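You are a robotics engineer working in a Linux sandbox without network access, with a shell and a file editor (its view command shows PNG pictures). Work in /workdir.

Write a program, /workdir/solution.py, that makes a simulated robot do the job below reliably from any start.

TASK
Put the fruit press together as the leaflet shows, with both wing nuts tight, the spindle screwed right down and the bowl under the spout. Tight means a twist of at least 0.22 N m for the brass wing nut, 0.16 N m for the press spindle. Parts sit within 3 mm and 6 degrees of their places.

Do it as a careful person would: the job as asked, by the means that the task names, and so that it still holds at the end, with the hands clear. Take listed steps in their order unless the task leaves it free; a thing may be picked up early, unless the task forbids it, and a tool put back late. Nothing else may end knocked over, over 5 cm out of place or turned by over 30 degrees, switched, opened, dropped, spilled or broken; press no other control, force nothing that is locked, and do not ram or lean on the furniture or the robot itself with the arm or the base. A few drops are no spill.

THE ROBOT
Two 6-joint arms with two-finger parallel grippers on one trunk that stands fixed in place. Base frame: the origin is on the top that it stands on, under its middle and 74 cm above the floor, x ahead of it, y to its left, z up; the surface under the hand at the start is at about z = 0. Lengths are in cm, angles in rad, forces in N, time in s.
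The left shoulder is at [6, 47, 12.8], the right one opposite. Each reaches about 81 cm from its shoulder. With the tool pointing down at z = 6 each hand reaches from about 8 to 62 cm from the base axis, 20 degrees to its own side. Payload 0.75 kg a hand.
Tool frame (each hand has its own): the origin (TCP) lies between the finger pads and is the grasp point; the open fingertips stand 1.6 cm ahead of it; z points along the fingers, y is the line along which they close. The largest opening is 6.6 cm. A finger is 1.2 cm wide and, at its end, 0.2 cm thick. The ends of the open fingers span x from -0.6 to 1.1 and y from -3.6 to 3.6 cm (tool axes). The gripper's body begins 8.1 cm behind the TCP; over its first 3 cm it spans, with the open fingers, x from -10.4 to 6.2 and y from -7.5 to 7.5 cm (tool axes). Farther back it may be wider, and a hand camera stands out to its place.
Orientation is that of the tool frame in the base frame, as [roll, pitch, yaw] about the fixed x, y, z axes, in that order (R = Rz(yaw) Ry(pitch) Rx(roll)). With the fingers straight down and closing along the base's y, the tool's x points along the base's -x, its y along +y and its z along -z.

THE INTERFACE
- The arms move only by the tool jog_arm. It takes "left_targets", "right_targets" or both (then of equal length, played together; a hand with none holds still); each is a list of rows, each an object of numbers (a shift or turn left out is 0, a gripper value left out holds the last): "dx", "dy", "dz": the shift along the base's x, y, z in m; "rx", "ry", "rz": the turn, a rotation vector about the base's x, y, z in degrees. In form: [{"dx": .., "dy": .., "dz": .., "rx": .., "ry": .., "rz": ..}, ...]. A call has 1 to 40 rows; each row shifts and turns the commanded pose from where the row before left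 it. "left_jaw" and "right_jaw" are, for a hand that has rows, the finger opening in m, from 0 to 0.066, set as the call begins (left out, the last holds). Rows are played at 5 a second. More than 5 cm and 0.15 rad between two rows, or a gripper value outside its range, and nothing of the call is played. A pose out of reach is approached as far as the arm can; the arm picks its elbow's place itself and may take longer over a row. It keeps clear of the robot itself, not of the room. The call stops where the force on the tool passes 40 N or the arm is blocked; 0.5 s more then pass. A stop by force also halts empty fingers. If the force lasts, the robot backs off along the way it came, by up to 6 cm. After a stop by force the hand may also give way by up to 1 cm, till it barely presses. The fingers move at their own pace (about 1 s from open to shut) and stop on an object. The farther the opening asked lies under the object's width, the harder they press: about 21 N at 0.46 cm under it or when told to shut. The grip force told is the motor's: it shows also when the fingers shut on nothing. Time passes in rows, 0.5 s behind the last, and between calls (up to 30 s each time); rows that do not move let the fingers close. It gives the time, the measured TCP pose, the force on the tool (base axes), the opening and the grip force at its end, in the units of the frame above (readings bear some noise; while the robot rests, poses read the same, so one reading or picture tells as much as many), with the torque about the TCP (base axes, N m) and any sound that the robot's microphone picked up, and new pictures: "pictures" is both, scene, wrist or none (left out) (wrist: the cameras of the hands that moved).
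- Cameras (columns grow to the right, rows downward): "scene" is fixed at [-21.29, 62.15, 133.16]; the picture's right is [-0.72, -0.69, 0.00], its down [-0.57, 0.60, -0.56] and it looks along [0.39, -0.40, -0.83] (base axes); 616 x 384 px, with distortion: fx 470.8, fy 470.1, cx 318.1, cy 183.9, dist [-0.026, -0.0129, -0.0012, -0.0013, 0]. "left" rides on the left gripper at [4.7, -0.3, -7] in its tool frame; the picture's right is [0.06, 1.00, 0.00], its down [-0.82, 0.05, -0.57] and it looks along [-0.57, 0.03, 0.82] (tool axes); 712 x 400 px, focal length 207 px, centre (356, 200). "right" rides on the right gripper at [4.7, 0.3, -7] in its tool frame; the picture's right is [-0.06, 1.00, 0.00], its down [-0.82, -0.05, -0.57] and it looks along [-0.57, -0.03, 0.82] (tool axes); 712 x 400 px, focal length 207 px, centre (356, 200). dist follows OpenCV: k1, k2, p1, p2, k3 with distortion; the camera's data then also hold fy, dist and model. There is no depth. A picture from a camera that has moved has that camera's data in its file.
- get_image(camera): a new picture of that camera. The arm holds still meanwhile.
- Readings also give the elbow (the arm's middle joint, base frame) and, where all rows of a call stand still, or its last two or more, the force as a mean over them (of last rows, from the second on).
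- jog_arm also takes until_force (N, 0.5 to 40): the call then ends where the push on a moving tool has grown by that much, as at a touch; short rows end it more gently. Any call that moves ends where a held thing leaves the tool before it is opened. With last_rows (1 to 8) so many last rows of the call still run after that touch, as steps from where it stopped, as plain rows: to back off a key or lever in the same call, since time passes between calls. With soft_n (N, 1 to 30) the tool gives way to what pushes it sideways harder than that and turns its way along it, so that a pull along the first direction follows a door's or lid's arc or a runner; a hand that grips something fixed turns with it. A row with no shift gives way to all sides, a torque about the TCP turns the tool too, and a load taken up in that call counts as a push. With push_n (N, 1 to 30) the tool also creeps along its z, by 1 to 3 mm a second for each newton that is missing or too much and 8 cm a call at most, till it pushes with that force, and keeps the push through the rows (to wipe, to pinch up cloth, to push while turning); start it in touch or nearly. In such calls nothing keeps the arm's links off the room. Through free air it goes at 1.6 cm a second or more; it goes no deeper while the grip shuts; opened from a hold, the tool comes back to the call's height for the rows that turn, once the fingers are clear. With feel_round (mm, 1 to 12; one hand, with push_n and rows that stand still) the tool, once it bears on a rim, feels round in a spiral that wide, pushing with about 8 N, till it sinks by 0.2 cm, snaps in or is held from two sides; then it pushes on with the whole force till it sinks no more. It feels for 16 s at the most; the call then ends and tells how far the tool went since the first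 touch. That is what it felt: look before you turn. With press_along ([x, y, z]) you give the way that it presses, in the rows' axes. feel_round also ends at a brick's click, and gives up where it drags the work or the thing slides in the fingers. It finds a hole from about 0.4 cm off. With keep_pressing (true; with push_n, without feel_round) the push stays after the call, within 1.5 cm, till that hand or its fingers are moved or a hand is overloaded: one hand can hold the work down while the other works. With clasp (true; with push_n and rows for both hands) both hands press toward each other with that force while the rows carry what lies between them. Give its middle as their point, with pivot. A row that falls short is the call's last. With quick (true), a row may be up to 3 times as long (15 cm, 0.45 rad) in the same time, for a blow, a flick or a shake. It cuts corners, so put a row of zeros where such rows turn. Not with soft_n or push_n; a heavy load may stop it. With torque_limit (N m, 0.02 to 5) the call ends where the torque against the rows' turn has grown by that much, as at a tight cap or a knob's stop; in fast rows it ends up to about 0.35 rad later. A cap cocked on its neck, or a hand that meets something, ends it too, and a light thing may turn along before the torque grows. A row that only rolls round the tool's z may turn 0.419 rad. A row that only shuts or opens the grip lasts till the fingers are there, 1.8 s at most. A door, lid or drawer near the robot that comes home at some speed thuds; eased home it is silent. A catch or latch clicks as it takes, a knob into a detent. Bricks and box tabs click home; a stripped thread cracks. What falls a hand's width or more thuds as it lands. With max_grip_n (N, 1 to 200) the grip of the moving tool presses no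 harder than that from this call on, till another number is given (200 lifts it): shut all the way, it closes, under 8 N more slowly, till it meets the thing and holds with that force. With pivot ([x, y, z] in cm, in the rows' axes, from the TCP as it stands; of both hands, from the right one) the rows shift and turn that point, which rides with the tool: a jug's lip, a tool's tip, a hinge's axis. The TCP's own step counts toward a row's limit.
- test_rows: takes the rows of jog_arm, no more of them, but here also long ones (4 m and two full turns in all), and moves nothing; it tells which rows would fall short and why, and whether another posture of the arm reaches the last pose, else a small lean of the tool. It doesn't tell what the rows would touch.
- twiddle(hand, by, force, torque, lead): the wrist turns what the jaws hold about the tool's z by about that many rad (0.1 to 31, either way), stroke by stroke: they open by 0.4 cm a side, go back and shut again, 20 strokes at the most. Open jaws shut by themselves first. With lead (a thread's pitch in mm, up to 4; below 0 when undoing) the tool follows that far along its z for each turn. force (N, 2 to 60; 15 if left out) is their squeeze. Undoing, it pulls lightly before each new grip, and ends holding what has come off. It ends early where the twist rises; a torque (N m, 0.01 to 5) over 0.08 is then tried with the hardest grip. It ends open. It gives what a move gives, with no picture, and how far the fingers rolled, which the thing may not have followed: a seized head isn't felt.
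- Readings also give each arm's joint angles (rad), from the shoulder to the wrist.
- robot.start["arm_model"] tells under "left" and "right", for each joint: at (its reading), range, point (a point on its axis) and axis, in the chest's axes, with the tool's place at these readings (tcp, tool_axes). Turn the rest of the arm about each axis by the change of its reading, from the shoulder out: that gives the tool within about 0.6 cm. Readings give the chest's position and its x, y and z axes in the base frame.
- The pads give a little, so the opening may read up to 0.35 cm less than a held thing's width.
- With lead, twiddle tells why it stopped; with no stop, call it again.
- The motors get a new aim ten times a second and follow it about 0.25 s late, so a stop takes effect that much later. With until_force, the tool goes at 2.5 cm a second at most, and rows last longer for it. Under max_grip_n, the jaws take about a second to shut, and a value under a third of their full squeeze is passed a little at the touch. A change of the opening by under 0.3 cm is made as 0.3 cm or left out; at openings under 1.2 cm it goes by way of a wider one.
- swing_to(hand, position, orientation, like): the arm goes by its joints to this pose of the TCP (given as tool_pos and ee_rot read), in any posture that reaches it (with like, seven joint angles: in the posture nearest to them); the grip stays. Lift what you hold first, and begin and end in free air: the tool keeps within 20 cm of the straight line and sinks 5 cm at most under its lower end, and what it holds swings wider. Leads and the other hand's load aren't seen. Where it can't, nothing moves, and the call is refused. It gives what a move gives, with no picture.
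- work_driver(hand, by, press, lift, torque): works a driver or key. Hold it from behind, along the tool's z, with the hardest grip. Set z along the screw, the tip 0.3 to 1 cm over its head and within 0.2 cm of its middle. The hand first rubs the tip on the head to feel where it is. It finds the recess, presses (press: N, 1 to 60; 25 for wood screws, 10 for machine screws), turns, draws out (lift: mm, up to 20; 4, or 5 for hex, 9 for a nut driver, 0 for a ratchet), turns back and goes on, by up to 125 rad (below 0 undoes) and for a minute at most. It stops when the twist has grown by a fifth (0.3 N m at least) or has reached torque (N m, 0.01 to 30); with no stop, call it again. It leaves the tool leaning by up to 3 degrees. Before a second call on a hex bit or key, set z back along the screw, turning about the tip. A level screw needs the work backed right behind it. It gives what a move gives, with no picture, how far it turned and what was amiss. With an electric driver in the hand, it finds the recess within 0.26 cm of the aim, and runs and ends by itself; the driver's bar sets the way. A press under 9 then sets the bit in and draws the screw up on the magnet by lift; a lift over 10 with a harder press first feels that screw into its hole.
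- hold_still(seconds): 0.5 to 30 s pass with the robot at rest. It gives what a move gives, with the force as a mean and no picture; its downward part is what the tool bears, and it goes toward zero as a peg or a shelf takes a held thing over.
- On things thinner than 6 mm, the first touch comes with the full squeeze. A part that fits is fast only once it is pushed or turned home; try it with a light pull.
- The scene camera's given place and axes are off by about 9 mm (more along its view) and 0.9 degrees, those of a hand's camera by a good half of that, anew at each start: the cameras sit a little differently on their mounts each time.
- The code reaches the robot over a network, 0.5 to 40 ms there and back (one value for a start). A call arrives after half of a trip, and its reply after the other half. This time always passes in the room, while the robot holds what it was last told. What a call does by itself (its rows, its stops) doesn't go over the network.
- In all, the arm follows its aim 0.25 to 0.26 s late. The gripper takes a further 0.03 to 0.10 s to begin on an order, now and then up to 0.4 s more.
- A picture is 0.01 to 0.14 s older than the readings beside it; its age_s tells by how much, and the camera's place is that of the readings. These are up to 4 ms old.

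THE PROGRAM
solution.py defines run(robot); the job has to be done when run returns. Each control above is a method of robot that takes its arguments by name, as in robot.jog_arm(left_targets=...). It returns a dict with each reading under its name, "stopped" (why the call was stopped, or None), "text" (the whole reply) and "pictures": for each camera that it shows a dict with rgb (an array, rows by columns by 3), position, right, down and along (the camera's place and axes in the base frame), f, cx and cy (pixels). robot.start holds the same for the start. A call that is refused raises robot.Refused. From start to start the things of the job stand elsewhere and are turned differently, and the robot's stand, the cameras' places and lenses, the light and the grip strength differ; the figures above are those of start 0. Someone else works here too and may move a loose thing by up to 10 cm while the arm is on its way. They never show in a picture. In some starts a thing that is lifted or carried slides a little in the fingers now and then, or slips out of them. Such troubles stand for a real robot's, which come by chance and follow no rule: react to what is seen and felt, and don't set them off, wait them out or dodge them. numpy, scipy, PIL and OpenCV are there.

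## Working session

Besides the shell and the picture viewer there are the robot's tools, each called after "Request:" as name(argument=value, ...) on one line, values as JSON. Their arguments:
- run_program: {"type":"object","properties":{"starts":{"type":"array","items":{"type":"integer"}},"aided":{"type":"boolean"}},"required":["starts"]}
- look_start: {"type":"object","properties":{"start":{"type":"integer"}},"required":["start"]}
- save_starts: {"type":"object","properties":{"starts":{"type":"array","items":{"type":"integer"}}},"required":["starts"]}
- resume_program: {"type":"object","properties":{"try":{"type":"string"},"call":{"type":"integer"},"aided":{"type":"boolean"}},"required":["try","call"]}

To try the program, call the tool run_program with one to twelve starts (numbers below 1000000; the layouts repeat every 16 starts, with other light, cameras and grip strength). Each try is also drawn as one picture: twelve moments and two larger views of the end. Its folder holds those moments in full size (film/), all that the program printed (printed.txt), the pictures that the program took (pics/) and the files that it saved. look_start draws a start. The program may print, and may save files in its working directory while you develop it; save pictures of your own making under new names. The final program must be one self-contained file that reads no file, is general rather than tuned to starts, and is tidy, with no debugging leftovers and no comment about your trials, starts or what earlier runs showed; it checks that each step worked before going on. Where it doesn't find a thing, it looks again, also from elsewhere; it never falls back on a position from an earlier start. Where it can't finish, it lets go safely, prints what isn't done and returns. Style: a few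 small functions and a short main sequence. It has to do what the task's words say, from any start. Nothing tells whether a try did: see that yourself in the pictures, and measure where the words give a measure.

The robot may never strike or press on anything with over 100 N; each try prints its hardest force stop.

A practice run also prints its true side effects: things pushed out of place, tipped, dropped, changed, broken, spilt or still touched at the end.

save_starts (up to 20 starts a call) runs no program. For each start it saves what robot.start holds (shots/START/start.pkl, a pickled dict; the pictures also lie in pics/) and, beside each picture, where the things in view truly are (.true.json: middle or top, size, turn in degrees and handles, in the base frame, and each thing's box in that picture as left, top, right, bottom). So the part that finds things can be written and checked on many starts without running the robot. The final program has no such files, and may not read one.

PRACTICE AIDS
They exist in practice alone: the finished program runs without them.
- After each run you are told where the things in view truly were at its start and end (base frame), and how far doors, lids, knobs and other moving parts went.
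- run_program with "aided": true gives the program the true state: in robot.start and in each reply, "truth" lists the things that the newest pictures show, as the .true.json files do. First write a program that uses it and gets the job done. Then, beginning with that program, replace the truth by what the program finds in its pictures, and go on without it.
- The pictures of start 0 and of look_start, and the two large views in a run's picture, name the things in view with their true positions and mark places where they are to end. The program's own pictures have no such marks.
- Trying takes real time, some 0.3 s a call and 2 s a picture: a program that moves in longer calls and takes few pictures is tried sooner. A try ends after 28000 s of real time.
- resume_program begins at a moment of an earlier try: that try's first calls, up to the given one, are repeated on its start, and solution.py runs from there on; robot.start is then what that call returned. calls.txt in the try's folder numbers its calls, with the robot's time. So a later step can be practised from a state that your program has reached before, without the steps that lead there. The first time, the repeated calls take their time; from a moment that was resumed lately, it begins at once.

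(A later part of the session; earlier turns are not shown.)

```bash
cd /workdir; ls; ls dev; wc -l dev/*.py; ls runs 2>/dev/null | tail -5
```

```text
dev
dev_ctx6
dev_ctx8
dev_ctx9
pics
runs
shots
solution.py
solution_explore1.py
start0
v
vz.py
__pycache__
a1.py
a2.py
a3.py
a4.py
all0.pkl
all1.pkl
all10.pkl
all11.pkl
all12.pkl
all13.pkl
all14.pkl
all15.pkl
all2.pkl
all3.pkl
all4.pkl
all5.pkl
all6.pkl
all7.pkl
all8.pkl
all9.pkl
arm.py
ba.py
build.py
c1.py
c2.py
c3.py
cal0.pkl
cal1.pkl
cal10.pkl
cal11.pkl
cal12.pkl
cal13.pkl
cal14.pkl
cal15.pkl
cal2.pkl
cal3.pkl
cal4.pkl
cal5.pkl
cal6.pkl
cal7.pkl
cal8.pkl
cal9.pkl
d1.py
data.py
dbg.py
dims.py
drops.py
e1.py
e2.py
exp.py
exp_full.py
exp_rows.py
eye.py
f0.py
f1.py
f2.pkl
f2.py
f3.py
fin.py
g1.py
h1.py
hands.py
head.txt
j1.py
j2.py
job.py
k1.py
k2.py
lab.py
lg.py
m1.pkl
m1.py
m2.pkl
m2.py
m3.pkl
m3.py
main.py
models0.py
o1
o2
old.py
parts.py
plan.py
q1.py
q10.py
q11.py
q12.py
q13.py
q14.py
q2.py
q3.py
q4.py
q5.py
q6.py
q7.py
q8.py
q9.py
r1.py
rec.py
rep.py
replay.py
s1.py
sh.py
sight.py
t1.py
t10.py
t11.py
t2.py
t3.py
t4.py
t5.py
t6.py
t7.py
t8.py
t9.py
tints.pkl
tx.py
vw.py
w0.pkl
w1.pkl
w10.pkl
w11.pkl
w12.pkl
w13.pkl
w14.pkl
w15.pkl
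w2.pkl
w3.pkl
w4.pkl
w5.pkl
w6.pkl
w7.pkl
w8.pkl
w9.pkl
    10 dev/a1.py
    22 dev/a2.py
     7 dev/a3.py
    11 dev/a4.py
   245 dev/arm.py
    78 dev/ba.py
    12 dev/build.py
    19 dev/c1.py
    39 dev/c2.py
    19 dev/c3.py
    27 dev/d1.py
     9 dev/data.py
    40 dev/dbg.py
    50 dev/dims.py
    20 dev/drops.py
    22 dev/e1.py
    25 dev/e2.py
     1 dev/exp.py
    24 dev/exp_full.py
    21 dev/exp_rows.py
   316 dev/eye.py
    11 dev/f0.py
    27 dev/f1.py
    20 dev/f2.py
    13 dev/f3.py
    15 dev/fin.py
    14 dev/g1.py
    18 dev/h1.py
   347 dev/hands.py
    22 dev/j1.py
    14 dev/j2.py
   272 dev/job.py
    31 dev/k1.py
    17 dev/k2.py
    40 dev/lab.py
     7 dev/lg.py
     9 dev/m1.py
    26 dev/m2.py
    23 dev/m3.py
    28 dev/main.py
    60 dev/models0.py
    24 dev/old.py
   111 dev/parts.py
   233 dev/plan.py
    23 dev/q1.py
    15 dev/q10.py
    14 dev/q11.py
    12 dev/q12.py
     9 dev/q13.py
    14 dev/q14.py
    15 dev/q2.py
     7 dev/q3.py
    14 dev/q4.py
     7 dev/q5.py
     7 dev/q6.py
    18 dev/q7.py
    13 dev/q8.py
    13 dev/q9.py
    44 dev/r1.py
    12 dev/rec.py
    20 dev/rep.py
    34 dev/replay.py
    18 dev/s1.py
     8 dev/sh.py
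   250 dev/sight.py
    20 dev/t1.py
    10 dev/t10.py
    16 dev/t11.py
    18 dev/t2.py
     7 dev/t3.py
    18 dev/t4.py
    15 dev/t5.py
    11 dev/t6.py
    29 dev/t7.py
    20 dev/t8.py
     9 dev/t9.py
    11 dev/tx.py
    26 dev/vw.py
  3176 total
042_start56
042_start60
042_start61
042_start62
042_start63
```

```bash
cd /workdir/dev; cat head.txt; cat eye.py parts.py arm.py
```

```text
"""Puts the fruit press together.

The hand cameras survey the table. Models of the parts are fitted to the edges in their pictures, which also gives
the errors of the arms' readings. Each part is then taken, lined up by sight and put in its place in the order of the
leaflet, and looked at again. The wing nuts and the spindle are turned by the open fingers, as by a fork, till their
twist stops the wrist. Lengths are in cm.
"""
import copy
import itertools
from collections import namedtuple

import cv2
import numpy as np
from scipy.optimize import least_squares, linprog
from scipy.sparse.csgraph import dijkstra
from scipy.spatial import Delaunay
from scipy.spatial.transform import Rotation
import copy
import cv2
import numpy as np
from scipy.spatial.transform import Rotation

# ---------------------------------------------------------------- poses (4 x 4, cm)


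def pose(p=(0, 0, 0), R=None):
    T = np.eye(4)
    T[:3, 3] = p
    if R is not None:
        T[:3, :3] = R
    return T


def turn(axis, deg):
    return pose(R=Rotation.from_euler(axis, deg, degrees=True).as_matrix())


def at(x=0.0, y=0.0, z=0.0, yaw=0.0):
    return pose((x, y, z)) @ turn('z', yaw)


def inv(T):
    return pose(-T[:3, :3].T @ T[:3, 3], T[:3, :3].T)


def put(T, pts):
    return np.asarray(pts, float) @ T[:3, :3].T + T[:3, 3]


def nudge(d):
    """The pose of a small step: three shifts and a rotation vector."""
    return pose(d[:3], Rotation.from_rotvec(d[3:]).as_matrix())


def step_of(T):
    return np.r_[T[:3, 3], Rotation.from_matrix(T[:3, :3]).as_rotvec()]


def unit(v):
    return v / (np.linalg.norm(v, axis=-1, keepdims=True) + 1e-12)


def yaw_of(T):
    return np.degrees(np.arctan2(T[1, 0], T[0, 0]))


# ---------------------------------------------------------------- shapes: convex solids and their edges

ANY, RED, WOOD, BROWN, BLACK, STEEL, BRASS, CLAY, GREEN = range(9)


def ngon(r, n, z, phase=0.0):
    a = np.radians(phase) + np.arange(n) * 2 * np.pi / n
    return np.c_[r * np.cos(a), r * np.sin(a), np.full(n, float(z))]


def solid(low, high, stuff, T=None, smooth=False, hollow=False, body=True, rims=(1, 1), seams=True):
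    """The frustum between two polygons. A hollow one is the wall of a hole."""
    low, high = (put(np.eye(4) if T is None else T, p) for p in (low, high))
    n, nxt = len(low), np.roll(np.arange(len(low)), -1)
    side = unit(np.cross(low[nxt] + high[nxt] - low - high, high + high[nxt] - low - low[nxt]))
    up = unit(np.cross(high, high[nxt]).sum(0))
    down = -unit(np.cross(low, low[nxt]).sum(0))
    planes = np.r_[np.c_[side, (side * low).sum(1)], [[*up, up @ high[0]], [*down, down @ low[0]]]]
    side = -side if hollow else side
    groups = [(rims[0], low, low[nxt], side, np.tile(down, (n, 1)), 1),
              (rims[1], high, high[nxt], side, np.tile(up, (n, 1)), 1),
              (seams, low[nxt], high[nxt], side, side[nxt], not smooth)]
    edges = [np.c_[a, b, f, g, np.full(n, sharp), np.full(n, stuff)] for on, a, b, f, g, sharp in groups if on]
    return [dict(edges=np.vstack(edges + [np.zeros((0, 14))]), stuff=stuff, corners=np.r_[low, high],
                 planes=planes if body and not hollow else None)]


def box(sx, sy, z0, z1, stuff, T=None, **kw):
    c = np.array([[1, -1], [1, 1], [-1, 1], [-1, -1]]) * [sx / 2, sy / 2]
    return solid(np.c_[c, [z0] * 4], np.c_[c, [z1] * 4], stuff, T, **kw)


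def rod(r0, r1, z0, z1, stuff, T=None, n=24, **kw):
    return solid(ngon(r0, n, z0), ngon(r1, n, z1), stuff, T, smooth=True, **kw)


def ring(r_in, r_out, z0, z1, stuff, n=24, phase=0.0, T=None, smooth=True, rims=(1, 1)):
    i0, i1, o0, o1 = (ngon(r, n, z, phase) for r in (r_in, r_out) for z in (z0, z1))
    parts = solid(o0, o1, stuff, T, smooth, body=False, rims=rims)
    parts += solid(i0, i1, stuff, T, hollow=True, seams=False, rims=rims)
    for k in range(n):
        low, high = ([i[k - 1], o[k - 1], o[k], i[k]] for i, o in ((i0, o0), (i1, o1)))
        parts += solid(low, high, stuff, T, rims=(0, 0), seams=False)
    return parts


class Shape:
    def __init__(self, parts):
        self.edges = np.vstack([p['edges'] for p in parts])
        self.corners = np.vstack([p['corners'] for p in parts])
        self.solids = [p for p in parts if p['planes'] is not None]
        self.planes = np.tile([0.0, 0, 0, 1], (len(self.solids), max(len(p['planes']) for p in self.solids), 1))
        for row, p in zip(self.planes, self.solids):
            row[:len(p['planes'])] = p['planes']
        self.stuff = np.array([p['stuff'] for p in self.solids])
        self.centres = np.array([(p['corners'].min(0) + p['corners'].max(0)) / 2 for p in self.solids])
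        self.radii = np.array([np.linalg.norm(p['corners'] - c, axis=1).max()
                               for p, c in zip(self.solids, self.centres)])

    def cast(self, eye, rays):
        """Distance and stuff of the first solid along each unit ray."""
        far, stuff = np.full(len(rays), 1e3), np.zeros(len(rays), int)
        to = self.centres - eye
        along = rays @ to.T
        i, k = np.nonzero(((to * to).sum(1) - along ** 2 < self.radii ** 2) & (along > -self.radii))
        slope = np.einsum('pkj,pj->pk', self.planes[k, :, :3], rays[i])
        t = (self.planes[:, :, 3] - self.planes[:, :, :3] @ eye)[k] / np.where(abs(slope) < 1e-9, 1e-9, slope)
        enter = np.where(slope < -1e-9, t, 0).max(1, initial=0)
        hit = enter < np.where(slope < -1e-9, 1e3, t).min(1, initial=1e3)
        order = np.argsort(-enter[hit])
        far[i[hit][order]], stuff[i[hit][order]] = enter[hit][order], self.stuff[k[hit][order]]
        return far, stuff


# ---------------------------------------------------------------- pictures

TINTS = [  # stuff, weight, mean and spread of the tint against the table's
    (RED, 1, (1.55, 0.1, -1.0), (0.3, 0.11, 0.6)),
    (WOOD, 1, (0.42, -0.3, -0.1), (0.06, 0.08, 0.35)),
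    (WOOD, 0.4, (0.54, -0.5, -1.1), (0.08, 0.12, 0.5)),
    (BROWN, 1, (0.7, -0.36, -0.8), (0.09, 0.14, 0.5)),
    (BROWN, 0.3, (0.52, -0.1, -0.4), (0.1, 0.1, 0.3)),
    (BLACK, 1, (0.16, 0.14, -1.7), (0.08, 0.1, 0.55)),
    (STEEL, 0.7, (0.17, 0.1, -0.2), (0.08, 0.12, 0.55)),
    (BRASS, 0.7, (0.44, -0.7, -0.7), (0.13, 0.25, 0.75)),
    (CLAY, 0.7, (0.65, -0.25, -0.2), (0.22, 0.2, 0.45)),
    (GREEN, 2, (0.0, 0.0, -0.1), (0.05, 0.06, 0.4))]
TINT_LOW, TINT_STEP = np.array([-0.4, -1.6, -3.0]), np.array([0.035, 0.035, 0.065])


def chance_table():
    tint = np.moveaxis(np.mgrid[:64, :64, :64], 0, -1) * TINT_STEP + TINT_LOW
    like = np.zeros((64, 64, 64, 9))
    for stuff, weight, mean, spread in TINTS:
        like[..., stuff] += weight / np.prod(spread) * (1 + (((tint - mean) / spread) ** 2).sum(-1) / 8) ** -5.5
    return (255 * (like / like.max(-1, keepdims=True)) ** 0.6).astype(np.uint8)


CHANCES = chance_table()


class View:
    """A picture with the pose T of its camera (right, down, along) in the base frame."""

    def __init__(self, picture):
        self.rgb = cv2.GaussianBlur(np.asarray(picture['rgb'], np.float32), (0, 0), 0.6)
        axes = Rotation.from_matrix(np.array([picture[k] for k in ('right', 'down', 'along')], float).T)
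        self.T = pose(picture['position'], axes.as_matrix())
        self.f = np.array([picture['f'], picture.get('fy', picture['f'])])
        self.c = np.array([picture['cx'], picture['cy']]) - 0.5
        self.dist = picture.get('dist', (0, 0))[:2]
        self.size = np.array(self.rgb.shape[1::-1])
        self.blind = np.zeros(self.rgb.shape[:2], np.uint8)
        self.stuff = None

    def tints(self):
        """Red and blue against green, and brightness, all as logarithms."""
        log = np.log(self.rgb + 8)
        return np.stack([log[..., 0] - log[..., 1], log[..., 2] - log[..., 1], log.mean(-1)], -1)

    def paint(self, green):
        """Give each pixel its chances (0 to 255) of being each stuff, by its tint against the table's."""
        cell = np.clip(np.rint((self.tints() - green - TINT_LOW) / TINT_STEP), 0, 63).astype(int)
        self.stuff = CHANCES[cell[..., 0], cell[..., 1], cell[..., 2]]

    def chance(self, uv, stuff=slice(None)):
        u, v = np.moveaxis(np.clip(np.rint(uv), 0, self.size - 1).astype(int), -1, 0)
        return self.stuff[v, u, stuff] / np.float32(255)

    def pixels(self, pts):
        """Where points of the base frame show; far outside if they lie behind the camera."""
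        p = put(inv(self.T), pts)
        xy = np.clip(p[..., :2] / np.maximum(p[..., 2:], 1e-3), -50, 50)
        r2 = np.minimum((xy * xy).sum(-1, keepdims=True), 1.5)
        return xy * (1 + self.dist[0] * r2 + self.dist[1] * r2 * r2) * self.f + self.c

    def rays(self, uv):
        xy = (uv - self.c) / self.f
        r2 = (xy * xy).sum(-1, keepdims=True)
        xy = xy / (1 + self.dist[0] * r2 + self.dist[1] * r2 * r2)
        return unit(np.concatenate([xy, np.ones_like(r2)], -1)) @ self.T[:3, :3].T

    def shows(self, uv, margin=3):
        inside = ((uv >= margin) & (uv <= self.size - 1 - margin)).all(-1)
        u, v = np.moveaxis(np.clip(np.rint(uv), 0, self.size - 1).astype(int), -1, 0)
        return inside & (self.blind[v, u] == 0)

    def without(self, bodies, above):
        """A copy that is blind to those solids of the bodies that stand higher than a level."""
        view = copy.copy(self)
        view.blind = self.blind.copy()
        for corners in (put(T, s['corners']) for shape, T in bodies for s in shape.solids):
            if corners[:, 2].max() > above and put(inv(self.T), corners)[:, 2].min() > 1:
                cv2.fillConvexPoly(view.blind, cv2.convexHull(np.rint(self.pixels(corners)).astype(np.int32)), 1)
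        return view

    def cast(self, bodies, rays):
        far, stuff = np.full(len(rays), 1e3), np.zeros(len(rays), int)
        for shape, T in bodies:
            d, s = shape.cast(put(inv(T), self.T[:3, 3]), rays @ T[:3, :3])
            stuff, far = np.where(d < far, s, stuff), np.minimum(d, far)
        return far, stuff


def sample(image, uv):
    maps = uv.reshape(len(uv), -1, 2).astype(np.float32)
    out = cv2.remap(image, maps[..., 0], maps[..., 1], cv2.INTER_LINEAR, borderMode=cv2.BORDER_REPLICATE)
    return out.reshape(uv.shape[:-1] + image.shape[2:])


def outline(view, shape, T, others=(), gap=4.0):
    """Points on the edges of a shape that the view should show, with the stuff on both their sides."""
    eye = put(inv(T), view.T[:3, 3])
    e = shape.edges
    a, b = e[:, 0:3], e[:, 3:6]
    front = [((eye - a) * e[:, k:k + 3]).sum(1) > 0 for k in (6, 9)]
    index = np.nonzero(np.where(e[:, 12] > 0, front[0] | front[1], front[0] ^ front[1]))[0]
    span = np.linalg.norm(np.cross(unit(a - eye), unit(b - eye))[index], axis=1) * view.f[0]
    count = np.where(span > 1.5, np.ceil(span / gap), 0).astype(int)
    share = (np.arange(count.sum()) - np.repeat(count.cumsum() - count, count) + 0.5) / np.repeat(count, count)
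    index = np.repeat(index, count)
    near, far = (np.linalg.norm(end - eye, axis=1)[index] for end in (a, b))
    share = share * near / (share * near + (1 - share) * far)
    local = a[index] + share[:, None] * (b - a)[index]
    pts = put(T, local)
    uv = view.pixels(pts)
    bodies = [(shape, T), *others]
    keep = np.nonzero(view.shows(uv))[0]
    to = pts[keep] - view.T[:3, 3]
    keep = keep[view.cast(bodies, unit(to))[0] > np.linalg.norm(to, axis=1) - 0.08]
    index, share, local, pts, uv = (x[keep] for x in (index, share, local, pts, uv))
    along = unit(view.pixels(pts + 0.01 * unit((b - a)[index]) @ T[:3, :3].T) - uv)
    normal = along[:, ::-1] * [1, -1]
    sides = view.cast(bodies, view.rays(np.r_[uv - 1.2 * normal, uv + 1.2 * normal]))[1].reshape(2, -1).T
    return dict(index=index, share=share, local=local, uv=uv, normal=normal, sides=sides,
                own=e[index, 13].astype(int))


def find_edges(view, line, reach):
    """For each outline point, the offsets along its normal and the merits of the three likeliest edges."""
    steps = np.arange(-reach - 3, reach + 4.0)
    uv = line['uv'][:, None] + steps[None, :, None] * line['normal'][:, None]
    along = line['normal'][:, None, ::-1] * [1, -1]
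    colour = sum(sample(view.rgb, uv + k * along) for k in (-1.2, 0, 1.2)) / 3
    slope = np.linalg.norm(colour[:, 2:] - colour[:, :-2], axis=2)[:, 1:-1]
    left, mid, right = slope[:, :-2], slope[:, 1:-1], slope[:, 2:]
    offset = steps[3:-3] + 0.5 * (left - right) / np.minimum(left + right - 2 * mid, -1e-6)
    contrast = (mid / (np.linalg.norm(colour[:, 3:-3], axis=2) + 60)) ** 2
    merit = contrast / (contrast + 0.1 ** 2) * (mid > left) * (mid >= right) * view.shows(uv[:, 3:-3])
    merit = merit * agreement(view, line, uv)
    best = np.argsort(-merit, axis=1)[:, :3]
    merit = np.take_along_axis(merit, best, 1)
    return np.where(merit > 0, np.take_along_axis(offset, best, 1), 0), merit


def match(offset, merit, moved, blur):
    """The weighted misfit of each outline point, which has moved along its normal since the search."""
    miss = offset - moved[:, None]
    like = merit * np.exp(-0.5 * (miss / blur) ** 2)
    total = like.sum(1)
    return (like * miss).sum(1) / (total + 1e-9), total / (total + 0.25)


def agreement(view, line, uv):
    """How well the colours on both sides of each candidate edge suit the stuff that should lie there."""
    chance = np.ones((len(uv), uv.shape[1] - 6))
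    for stuff, beside in zip(line['sides'].T, (uv[:, 1:-5], uv[:, 5:-1])):
        known = stuff[:, None] != ANY
        p = view.chance(beside, np.where(stuff == ANY, line['own'], stuff)[:, None])
        chance *= np.where(known, 0.2 + 0.8 * np.sqrt(p), 1 - 0.6 * p)
    return chance


def adjust(terms, x, sigma, reaches, centre=0.0):
    """Fit the numbers x to the pictures' edges, held to centre by their spread sigma.

    terms(x) lists (view, camera pose, shape, its pose, other bodies). Returns x, and for each term the count of
    outline points and of those that found an edge."""
    x, sigma = np.array(x, float), np.asarray(sigma, float)
    for reach in reaches:
        now = terms(x)
        nearby = [terms(x + 1e-3 * sigma * e) for e in np.eye(len(x))]
        found, tally = [], np.zeros((len(now), 2))
        for k, (view, camera, shape, T, others) in enumerate(now):
            view.T = camera
            line = outline(view, shape, T, others)
            if len(line['uv']) < 4:
                continue
            pts = put(T, line['local'])
            pull = np.stack([((view.pixels(pts + 1e-3 * e) - line['uv']) * line['normal']).sum(1)
                             for e in np.eye(3)], 1) / 1e-3 @ T[:3, :3]
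            steps = np.array([inv(T) @ camera @ inv(n[k][1]) @ n[k][3] for n in nearby])
            steps = np.c_[steps[:, :3, 3], (steps[:, [2, 0, 1], [1, 2, 0]] - steps[:, [1, 2, 0], [2, 0, 1]]) / 2]
            found.append((k, np.c_[pull, np.cross(line['local'], pull)] @ steps.T / 1e-3, *find_edges(view, line, reach)))
        step, blur = np.zeros(len(x)), max(0.8, reach / 3)
< truncated lines 322-375 >
...                                   + box(1.16, 8.8, 0, 0.69, WOOD, T @ at(2.41))),
    plate=rod(5.8, 5.8, 0, 1.17, WOOD, n=40) + rod(1.57, 1.57, 1.17, 3.8, RED),
    block=box(4.47, 4.47, 0.04, 2.38, BROWN),
    stave=box(1.2, 4.4, 0.12, 7.88, WOOD),
    hoop=ring(6.7 * OCTAGON, 7.85 * OCTAGON, 1.4, 1.7, BLACK, 8, 22.5, smooth=False)
    + ring(7.5 * OCTAGON, 7.85 * OCTAGON, 0, 1.4, BLACK, 8, 22.5, smooth=False, rims=(1, 0)),
    beam=box(27, 3, 0, 1.35, RED) + rod(1.45, 1.45, 1.35, 2.2, BRASS) + bore(0.89, 1.35, 2.2, BRASS, n=24)
    + both(lambda T: bore(0.46, 0, 1.35, RED, T @ at(POST))),
    nut=rod(0.92, 0.92, 0, 1.17, BRASS, n=20) + bore(0.43, 0, 1.17, BRASS)
    + both(lambda T: solid(np.c_[WING, [-0.25] * 5], np.c_[WING, [0.25] * 5], BRASS, T @ turn('x', 90))),
    spindle=rod(0.7, 0.7, 0, 4.95, STEEL, n=16, rims=(1, 0)) + rod(1.1, 1.1, 4.95, 7, STEEL)
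    + rod(1.1, 0.9, 7, 7.2, STEEL, rims=(0, 1)) + rod(0.6, 0.6, -4.2, 4.2, BLACK, at(z=6.2) @ turn('y', 90), 16),
    bowl=rod(2.03, 2.63, 0, 0.87, CLAY, rims=(1, 0)) + rod(2.63, 2.77, 0.87, 1.98, CLAY, rims=(0, 0))
    + rod(2.77, 2.8, 1.98, 3.3, CLAY, rims=(0, 1)) + rod(2.51, 2.51, 3, 3.31, STEEL, rims=(0, 1), seams=False),
    rack=box(17, 13.25, 0, 2.2, WOOD),
    stand=box(6, 6, 0, 3, WOOD) + box(1.6, 1.6, 0, 3.01, WOOD, hollow=True, rims=(0, 1), seams=False))
SOLIDS['leaflet'] = sum((box(18 - k / 2, 43, 0, k + 1, STEEL, at(9 + k / 4)) for k in range(27)), [])
SOLIDS['page'] = box(0.05, 42, 0, 29.7, STEEL, turn('y', 27))
SOLIDS['mast'] = rod(5, 5, 0, 150, BLACK, n=12) + both(lambda T: rod(9, 9, 0, 16, BLACK, at(4) @ T @ at(0, 47), 12))
SOLIDS['sheet'] = box(18, 42, 0, 0.3, STEEL, at(9))
SOLIDS['staves'] = SOLIDS['rack'] + sum((box(1.2, 4.4, 1.6, 8, WOOD, T) for T in SLOTS), [])
SHAPES = {name: Shape(solids) for name, solids in SOLIDS.items()}
METAL = ('hoop', 'nut', 'spindle')
TABLE = (Shape(box(400, 400, -1, 0, GREEN)), np.eye(4))


def seats(period, x=0.0, y=0.0, z=0.0, yaw=0.0):
    return [at(x, y, z, yaw + turned) for turned in range(0, 360, period)]


PLACES = dict(  # in the order of the leaflet: for each part its like poses in the press's frame
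    grid=[seats(180, z=FLOOR, yaw=90)], plate=[seats(15, z=8)], block=[seats(90, z=11.8)],
    stave=[[at(yaw=22.5 + 45 * k) @ T for T in seats(180, POCKET_RING, z=FLOOR)] for k in range(8)],
    hoop=[seats(45, z=13, yaw=22.5)], beam=[seats(180, z=SHOULDER, yaw=90)],
    nut=[seats(15, y=side * POST, z=18.65) for side in (-1, 1)], spindle=[seats(15, z=18.3)],
    bowl=[seats(15, MAT, z=BOARD)])

FINGER_TIP = np.array([[0.85, 0.02, 1.54], [0.85, 0.06, 1.54], [-0.29, 0.06, 1.54], [-0.29, 0.02, 1.54]])
FINGER_ROOT = np.array([[1.84, 0.42, -3], [1.84, 1.83, -3], [-1.77, 1.88, -3], [-1.77, 0.42, -3]])


def fingers(width):
    sections = [[((s + [0, width / 2, 0]) * [1, side, 1])[::side] for s in (FINGER_ROOT, FINGER_TIP)] for side in (1, -1)]
    return Shape(sum((solid(root, tip, BLACK, rims=(0, 1)) for root, tip in sections), []))


def part_points(shape):
    """Points all over the edges of a shape."""
    ends = shape.edges[shape.edges[:, 12] > 0, :6].reshape(-1, 2, 3)
    pts = np.vstack([shape.corners] + [np.linspace(a, b, int(np.linalg.norm(b - a) / 0.8) + 2) for a, b in ends])
    return pts[np.unique(np.rint(pts / 0.9), axis=0, return_index=True)[1]]


class Thing:
    def __init__(self, kind, T):
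        self.kind, self.shape, self.T = kind, SHAPES[kind], T
        self.origin, self.placed = T, False

    @property
    def body(self):
        return self.shape, self.T

    @property
    def middle(self):
        return put(self.T, (self.shape.corners.min(0) + self.shape.corners.max(0)) / 2)

    def covers(self, p):
        """Whether a point lies over or under this thing's bulk."""
        hull = cv2.convexHull(put(self.T, self.shape.corners)[:, :2].astype(np.float32))
        return cv2.pointPolygonTest(hull, (float(p[0]), float(p[1])), True) > -0.4
from parts import *

# ---------------------------------------------------------------- the arms

DOWN = pose(R=np.diag([-1.0, 1, -1]))
UPPER, CRANK = np.hypot(5.955, 30), np.arctan2(5.955, 30)
FORE, HAND, REACH = 30.0, 19.97, 59.7
LOW, HIGH = np.array([-2.9, -1.3, 0.3, -2.4, 0.2, -2.95]), np.array([2.9, 1.17, 2.75, 2.4, 2.14, 2.95])
BAND = np.radians([0.28, 0.5, 0.45, 0.1, 0.06, 0.3])
DROOP = np.radians([0, -0.45, 0, 0, -1, 0])
FELL_SHORT = 'the arm fell short'
CAL_SIGMA = np.r_[np.radians([0.7, 0.8, 0.8, 3.5, 3.5, 3.5]), 0.35, 0.35, 0.7, [0.006] * 3, 1, 1, 1, 0.01, 0.01]


def spin(axis, a):
    """Turns about y (1) or z (2) by an array of angles."""
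    T = np.tile(np.eye(4), np.shape(a) + (1, 1))
    i, j = (axis + 1) % 3, (axis + 2) % 3
    T[..., i, i] = T[..., j, j] = np.cos(a)
    T[..., j, i], T[..., i, j] = np.sin(a), -np.sin(a)
    return T


def aimed(p, yaw, tilt=0.0):
    """The tool at p with its camera facing yaw, the fingers leaning that way by tilt."""
    return at(*p, yaw) @ turn('y', -tilt) @ DOWN


def links(shoulder, q):
    """The frames of the upper arm, the forearm and the tool."""
    q = np.moveaxis(q, -1, 0)
    upper = pose(shoulder) @ spin(2, q[0]) @ spin(1, q[1])
    fore = upper @ at(5.955, 0, 30) @ spin(1, q[2])
    return upper, fore, fore @ at(z=FORE) @ spin(2, q[3]) @ spin(1, q[4]) @ spin(2, q[5]) @ at(z=HAND)


def joints(shoulder, T):
    """The joint angles for tool poses; the arm is straight where they lie too far."""
    w = np.moveaxis(T[..., :3, 3] - HAND * T[..., :3, 2] - shoulder, -1, 0)
    out = np.hypot(w[0], w[1])
    bend = np.arccos(np.clip((out ** 2 + w[2] ** 2 - UPPER ** 2 - FORE ** 2) / (2 * UPPER * FORE), -1, 1))
    waist = np.arctan2(w[1], w[0])
    lift = np.arctan2(out, w[2]) - np.arctan2(FORE * np.sin(bend), UPPER + FORE * np.cos(bend))
    M = spin(1, -lift - bend) @ spin(2, -waist) @ T
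    return np.stack([waist, lift - CRANK, bend + CRANK, np.arctan2(M[..., 1, 2], M[..., 0, 2]),
                     np.arccos(np.clip(M[..., 2, 2], -1, 1)), np.arctan2(M[..., 2, 1], -M[..., 2, 0])], -1)


def span(q):
    return np.sqrt(UPPER ** 2 + FORE ** 2 + 2 * UPPER * FORE * np.cos(q[..., 2] - CRANK))


def reachable(q, spare=0.0):
    return ((q > LOW + 0.08 * spare) & (q < HIGH - 0.08 * spare)).all(-1) & (span(q) < REACH - spare)


class Mishap(Exception):
    """Something went otherwise than planned."""


class Gone(Mishap):
    """A thing isn't where it was expected."""


class Link:
    """The robot with its newest reply."""

    def __init__(self, robot):
        self.robot, self.reply = robot, robot.start

    def jog(self, **arguments):
        try:
            self.reply = self.robot.jog_arm(**arguments)
        except self.robot.Refused as refusal:
            raise Mishap(f'a move was refused: {refusal}') from refusal
        return self.reply


class Arm:
    """One arm. Its readings are corrected by cal: joint offsets, camera mount, base shift and sag."""

    def __init__(self, link, name):
        start = link.reply
        self.link, self.name, self.side = link, name, 1 if name == 'left' else -1
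        self.shoulder = np.add(start['chest position'], start['arm_model'][name]['point'][1])
        self.mount = inv(self.reading()) @ View(start['pictures'][name]).T
        self.cal, self.slack = np.zeros(len(CAL_SIGMA)), np.zeros(6)
        self.aim = pose(self.reading()[:3, 3]) @ DOWN
        self.held = self.grip = self.grasp = None
        self.greens, self.sightings = [], []

    def reading(self):
        turned = Rotation.from_euler('xyz', self.link.reply[self.name + '_ee_rot'])
        return pose(self.link.reply[self.name + '_tool_pos'], turned.as_matrix())

    @property
    def q(self):
        return joints(self.shoulder, self.reading())

    @property
    def width(self):
        return self.link.reply[self.name + '_gripper_width']

    @property
    def holds(self):
        return self.width > 0.5

    @property
    def force(self):
        return np.array(self.link.reply[self.name + '_force'])

    @property
    def tool(self):
        return self.place(self.q)

    def error(self, q, cal):
        fore = np.sin(q[..., 1] + q[..., 2])
        sag = np.zeros(q.shape)
        sag[..., 1], sag[..., 2] = cal[15] * (np.sin(q[..., 1] + CRANK) + 0.7 * fore - 1), cal[16] * (fore - 1)
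        return cal[:6] + sag

    def place(self, q, cal=None):
        """Where the tool truly is at these joint readings."""
        cal = self.cal if cal is None else cal
        return links(self.shoulder + cal[12:15], q + self.error(q, cal))[2]

    def camera(self, q, cal=None):
        cal = self.cal if cal is None else cal
        return self.place(q, cal) @ self.mount @ nudge(cal[6:12])

    def solve(self, T):
        """The joint readings at which the tool is truly at T."""
        q = joints(self.shoulder + self.cal[12:15], T)
        return q - self.error(q, self.cal)

    def look(self):
        self.play([], pictures='wrist')
        return self.view()

    def view(self):
        """The picture of the newest reply."""
        view = View(self.link.reply['pictures'][self.name])
        view.arm, view.q, view.width = self, self.q, self.width
        tint = view.tints()[::4, ::4]
        table = (abs(tint[..., 0] + tint[..., 1] + 0.35) < 0.1) & (abs(tint[..., 0] + 0.11) < 0.17) & (tint[..., 2] > 4)
        if table.sum() > 500:
            self.greens.append(np.median(tint[table], 0))
        view.paint(np.median(self.greens or [(-0.11, -0.25, 4.9)], 0))
        self.mask(view)
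        return view

    def mask(self, view):
        """Blind a view where the fingers show."""
        view.T, blind = self.mount @ nudge(self.cal[6:12]), np.zeros_like(view.blind)
        bulge = np.array([[x, y, z] for x, z in ((1.9, -3), (-2.4, -5.3), (-2.6, -6.8)) for y in (0.5, 14)])
        for side in (-1, 1):
            for section in (FINGER_TIP, bulge):
                uv = view.pixels((np.r_[FINGER_ROOT, section] + [0, view.width / 2, 0]) * [1, side, 1])
                cv2.fillConvexPoly(blind, cv2.convexHull(np.rint(uv).astype(np.int32)), 1)
        view.T, view.blind = self.camera(view.q), cv2.dilate(blind, np.ones((7, 7), np.uint8))

    def play(self, path, hold=1, jaw=None, **options):
        """Run through joint readings, one a row, leading each joint by its friction's dead band."""
        slack, run, aims = self.slack, np.zeros(6), [self.q + self.slack]
        droop = DROOP + 0.85 * np.clip(joints(self.shoulder, self.aim) - aims[0] - DROOP, -0.06, 0.06)
        for q, last in zip(path, [self.q, *path]):
            slack = np.clip(slack + 25 * (q - last), -BAND, BAND)
            run = np.where(run * (q - last) < 0, 0, run) + q - last
            aims.append(q + slack)
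        poses = links(self.shoulder, np.array(aims) + droop)[2]
        rows = []
        for a, b in zip(poses, poses[1:]):
            shift, turned = b[:3, 3] - a[:3, 3], step_of(b @ inv(a))[3:]
            n = int(max(np.linalg.norm(shift) / 4.9, np.linalg.norm(turned) / 0.148)) + 1
            rows += [dict(zip(('dx', 'dy', 'dz', 'rx', 'ry', 'rz'),
                              np.r_[shift / 100 / n, np.degrees(turned) / n].tolist()))] * n
        rows += [{}] * hold
        if jaw is not None:
            options[self.name + '_jaw'] = float(np.clip(jaw, 0, 6.6)) / 100
        for k in range(0, len(rows), 40):
            reply = self.link.jog(**{self.name + '_targets': rows[k:k + 40]}, **options)
            if reply['stopped'] or 'out of reach' in reply['text']:
                self.slack, self.aim = slack, links(self.shoulder, self.q + slack + DROOP)[2]
                return reply['stopped'] or FELL_SHORT
        self.slack = np.where(abs(run) > 1.5 * BAND, slack, np.clip(aims[-1] - self.q, -BAND, BAND))
        self.aim = poses[-1]

    def spaced(self, way, pace):
        """Points along a way in joint space, one a row, with a gentle start and end."""
        way = np.array(way)
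        fine = np.vstack([np.linspace(a, b, 12, endpoint=False) for a, b in zip(way, way[1:])] + [way[-1:]])
        T = links(self.shoulder, fine)[2]
        turned = Rotation.from_matrix(T[1:, :3, :3] @ T[:-1, :3, :3].transpose(0, 2, 1)).magnitude()
        length = np.r_[0, np.maximum(np.linalg.norm(np.diff(T[:, :3, 3], axis=0), axis=1) / pace,
                                     turned / min(0.13, 0.05 * pace)).cumsum()]
        n = int(length[-1]) + 1
        steps = np.minimum(1, 0.4 * np.minimum(np.arange(n + 2) + 1, n + 2 - np.arange(n + 2))) if n > 2 else np.ones(n)
        marks = steps.cumsum() / steps.sum() * length[-1]
        return np.array([np.interp(marks, length, column) for column in fine.T]).T

    def sweep(self, way, pace=4.0, **options):
        return self.play(self.spaced([self.q, *way], pace), **options)

    def line(self, T, start=None):
        """The joint readings along a straight line to T."""
        start = self.tool if start is None else start
        shift, turned = T[:3, 3] - start[:3, 3], step_of(T @ inv(start))[3:]
        n = int(max(np.linalg.norm(shift) / 0.7, np.linalg.norm(turned) / 0.08)) + 1
        return self.solve(np.array([pose(start[:3, 3] + s * shift, nudge(np.r_[0, 0, 0, s * turned])[:3, :3]
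                                         @ start[:3, :3]) for s in np.linspace(0, 1, n + 1)[1:]]))

    def slide(self, T, pace=1.0, **options):
        return self.sweep(self.line(T), pace, **options)

    def reach(self, T, pace):
        """Slide to T, making up for what friction holds back; False if something is in the way."""
        way = unit((T - self.tool)[:3, 3])
        for _ in range(3):
            stopped = self.slide(T, pace)
            if (T - self.tool)[:3, 3] @ way < 0.45:
                return True
            if stopped or self.force @ way < -7:
                break
        return False

    def settle(self, T, point=(0, 0, 1.2), within=0.05, tries=4, lever=3):
        """Creep till a point of the tool is where T has it, sparing joints that would have to turn round.

        Returns how far it stays off. Where something is in the way, the arm isn't pushed on."""
        def miss(q):
            now = self.place(q)
            return np.r_[(put(T, point) - put(now, point)) * [1, 1, 0.3], step_of(T @ inv(now))[3:] * [3, 3, lever]]

        for _ in range(tries):
            q, wish = self.q, self.solve(T) - self.q
            if np.linalg.norm(miss(q)[:3]) < within and abs(wish).max() < 0.012 or np.linalg.norm(self.force) > 17:
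                break
            free = (wish * self.slack > 0) | (abs(wish) > BAND)
            free[3:5] = True
            slopes = np.array([miss(q) - miss(q + 1e-4 * e) for e in np.eye(6)[free]]).T / 1e-4
            step = np.zeros(6)
            step[free] = np.linalg.solve(slopes.T @ slopes + np.eye(free.sum()), slopes.T @ miss(q))
            if self.play([q + step * ((step * self.slack > 0) | (abs(wish) > BAND) | (BAND < 0.002))], hold=2):
                break
        return np.linalg.norm(put(T, point) - put(self.tool, point))
```

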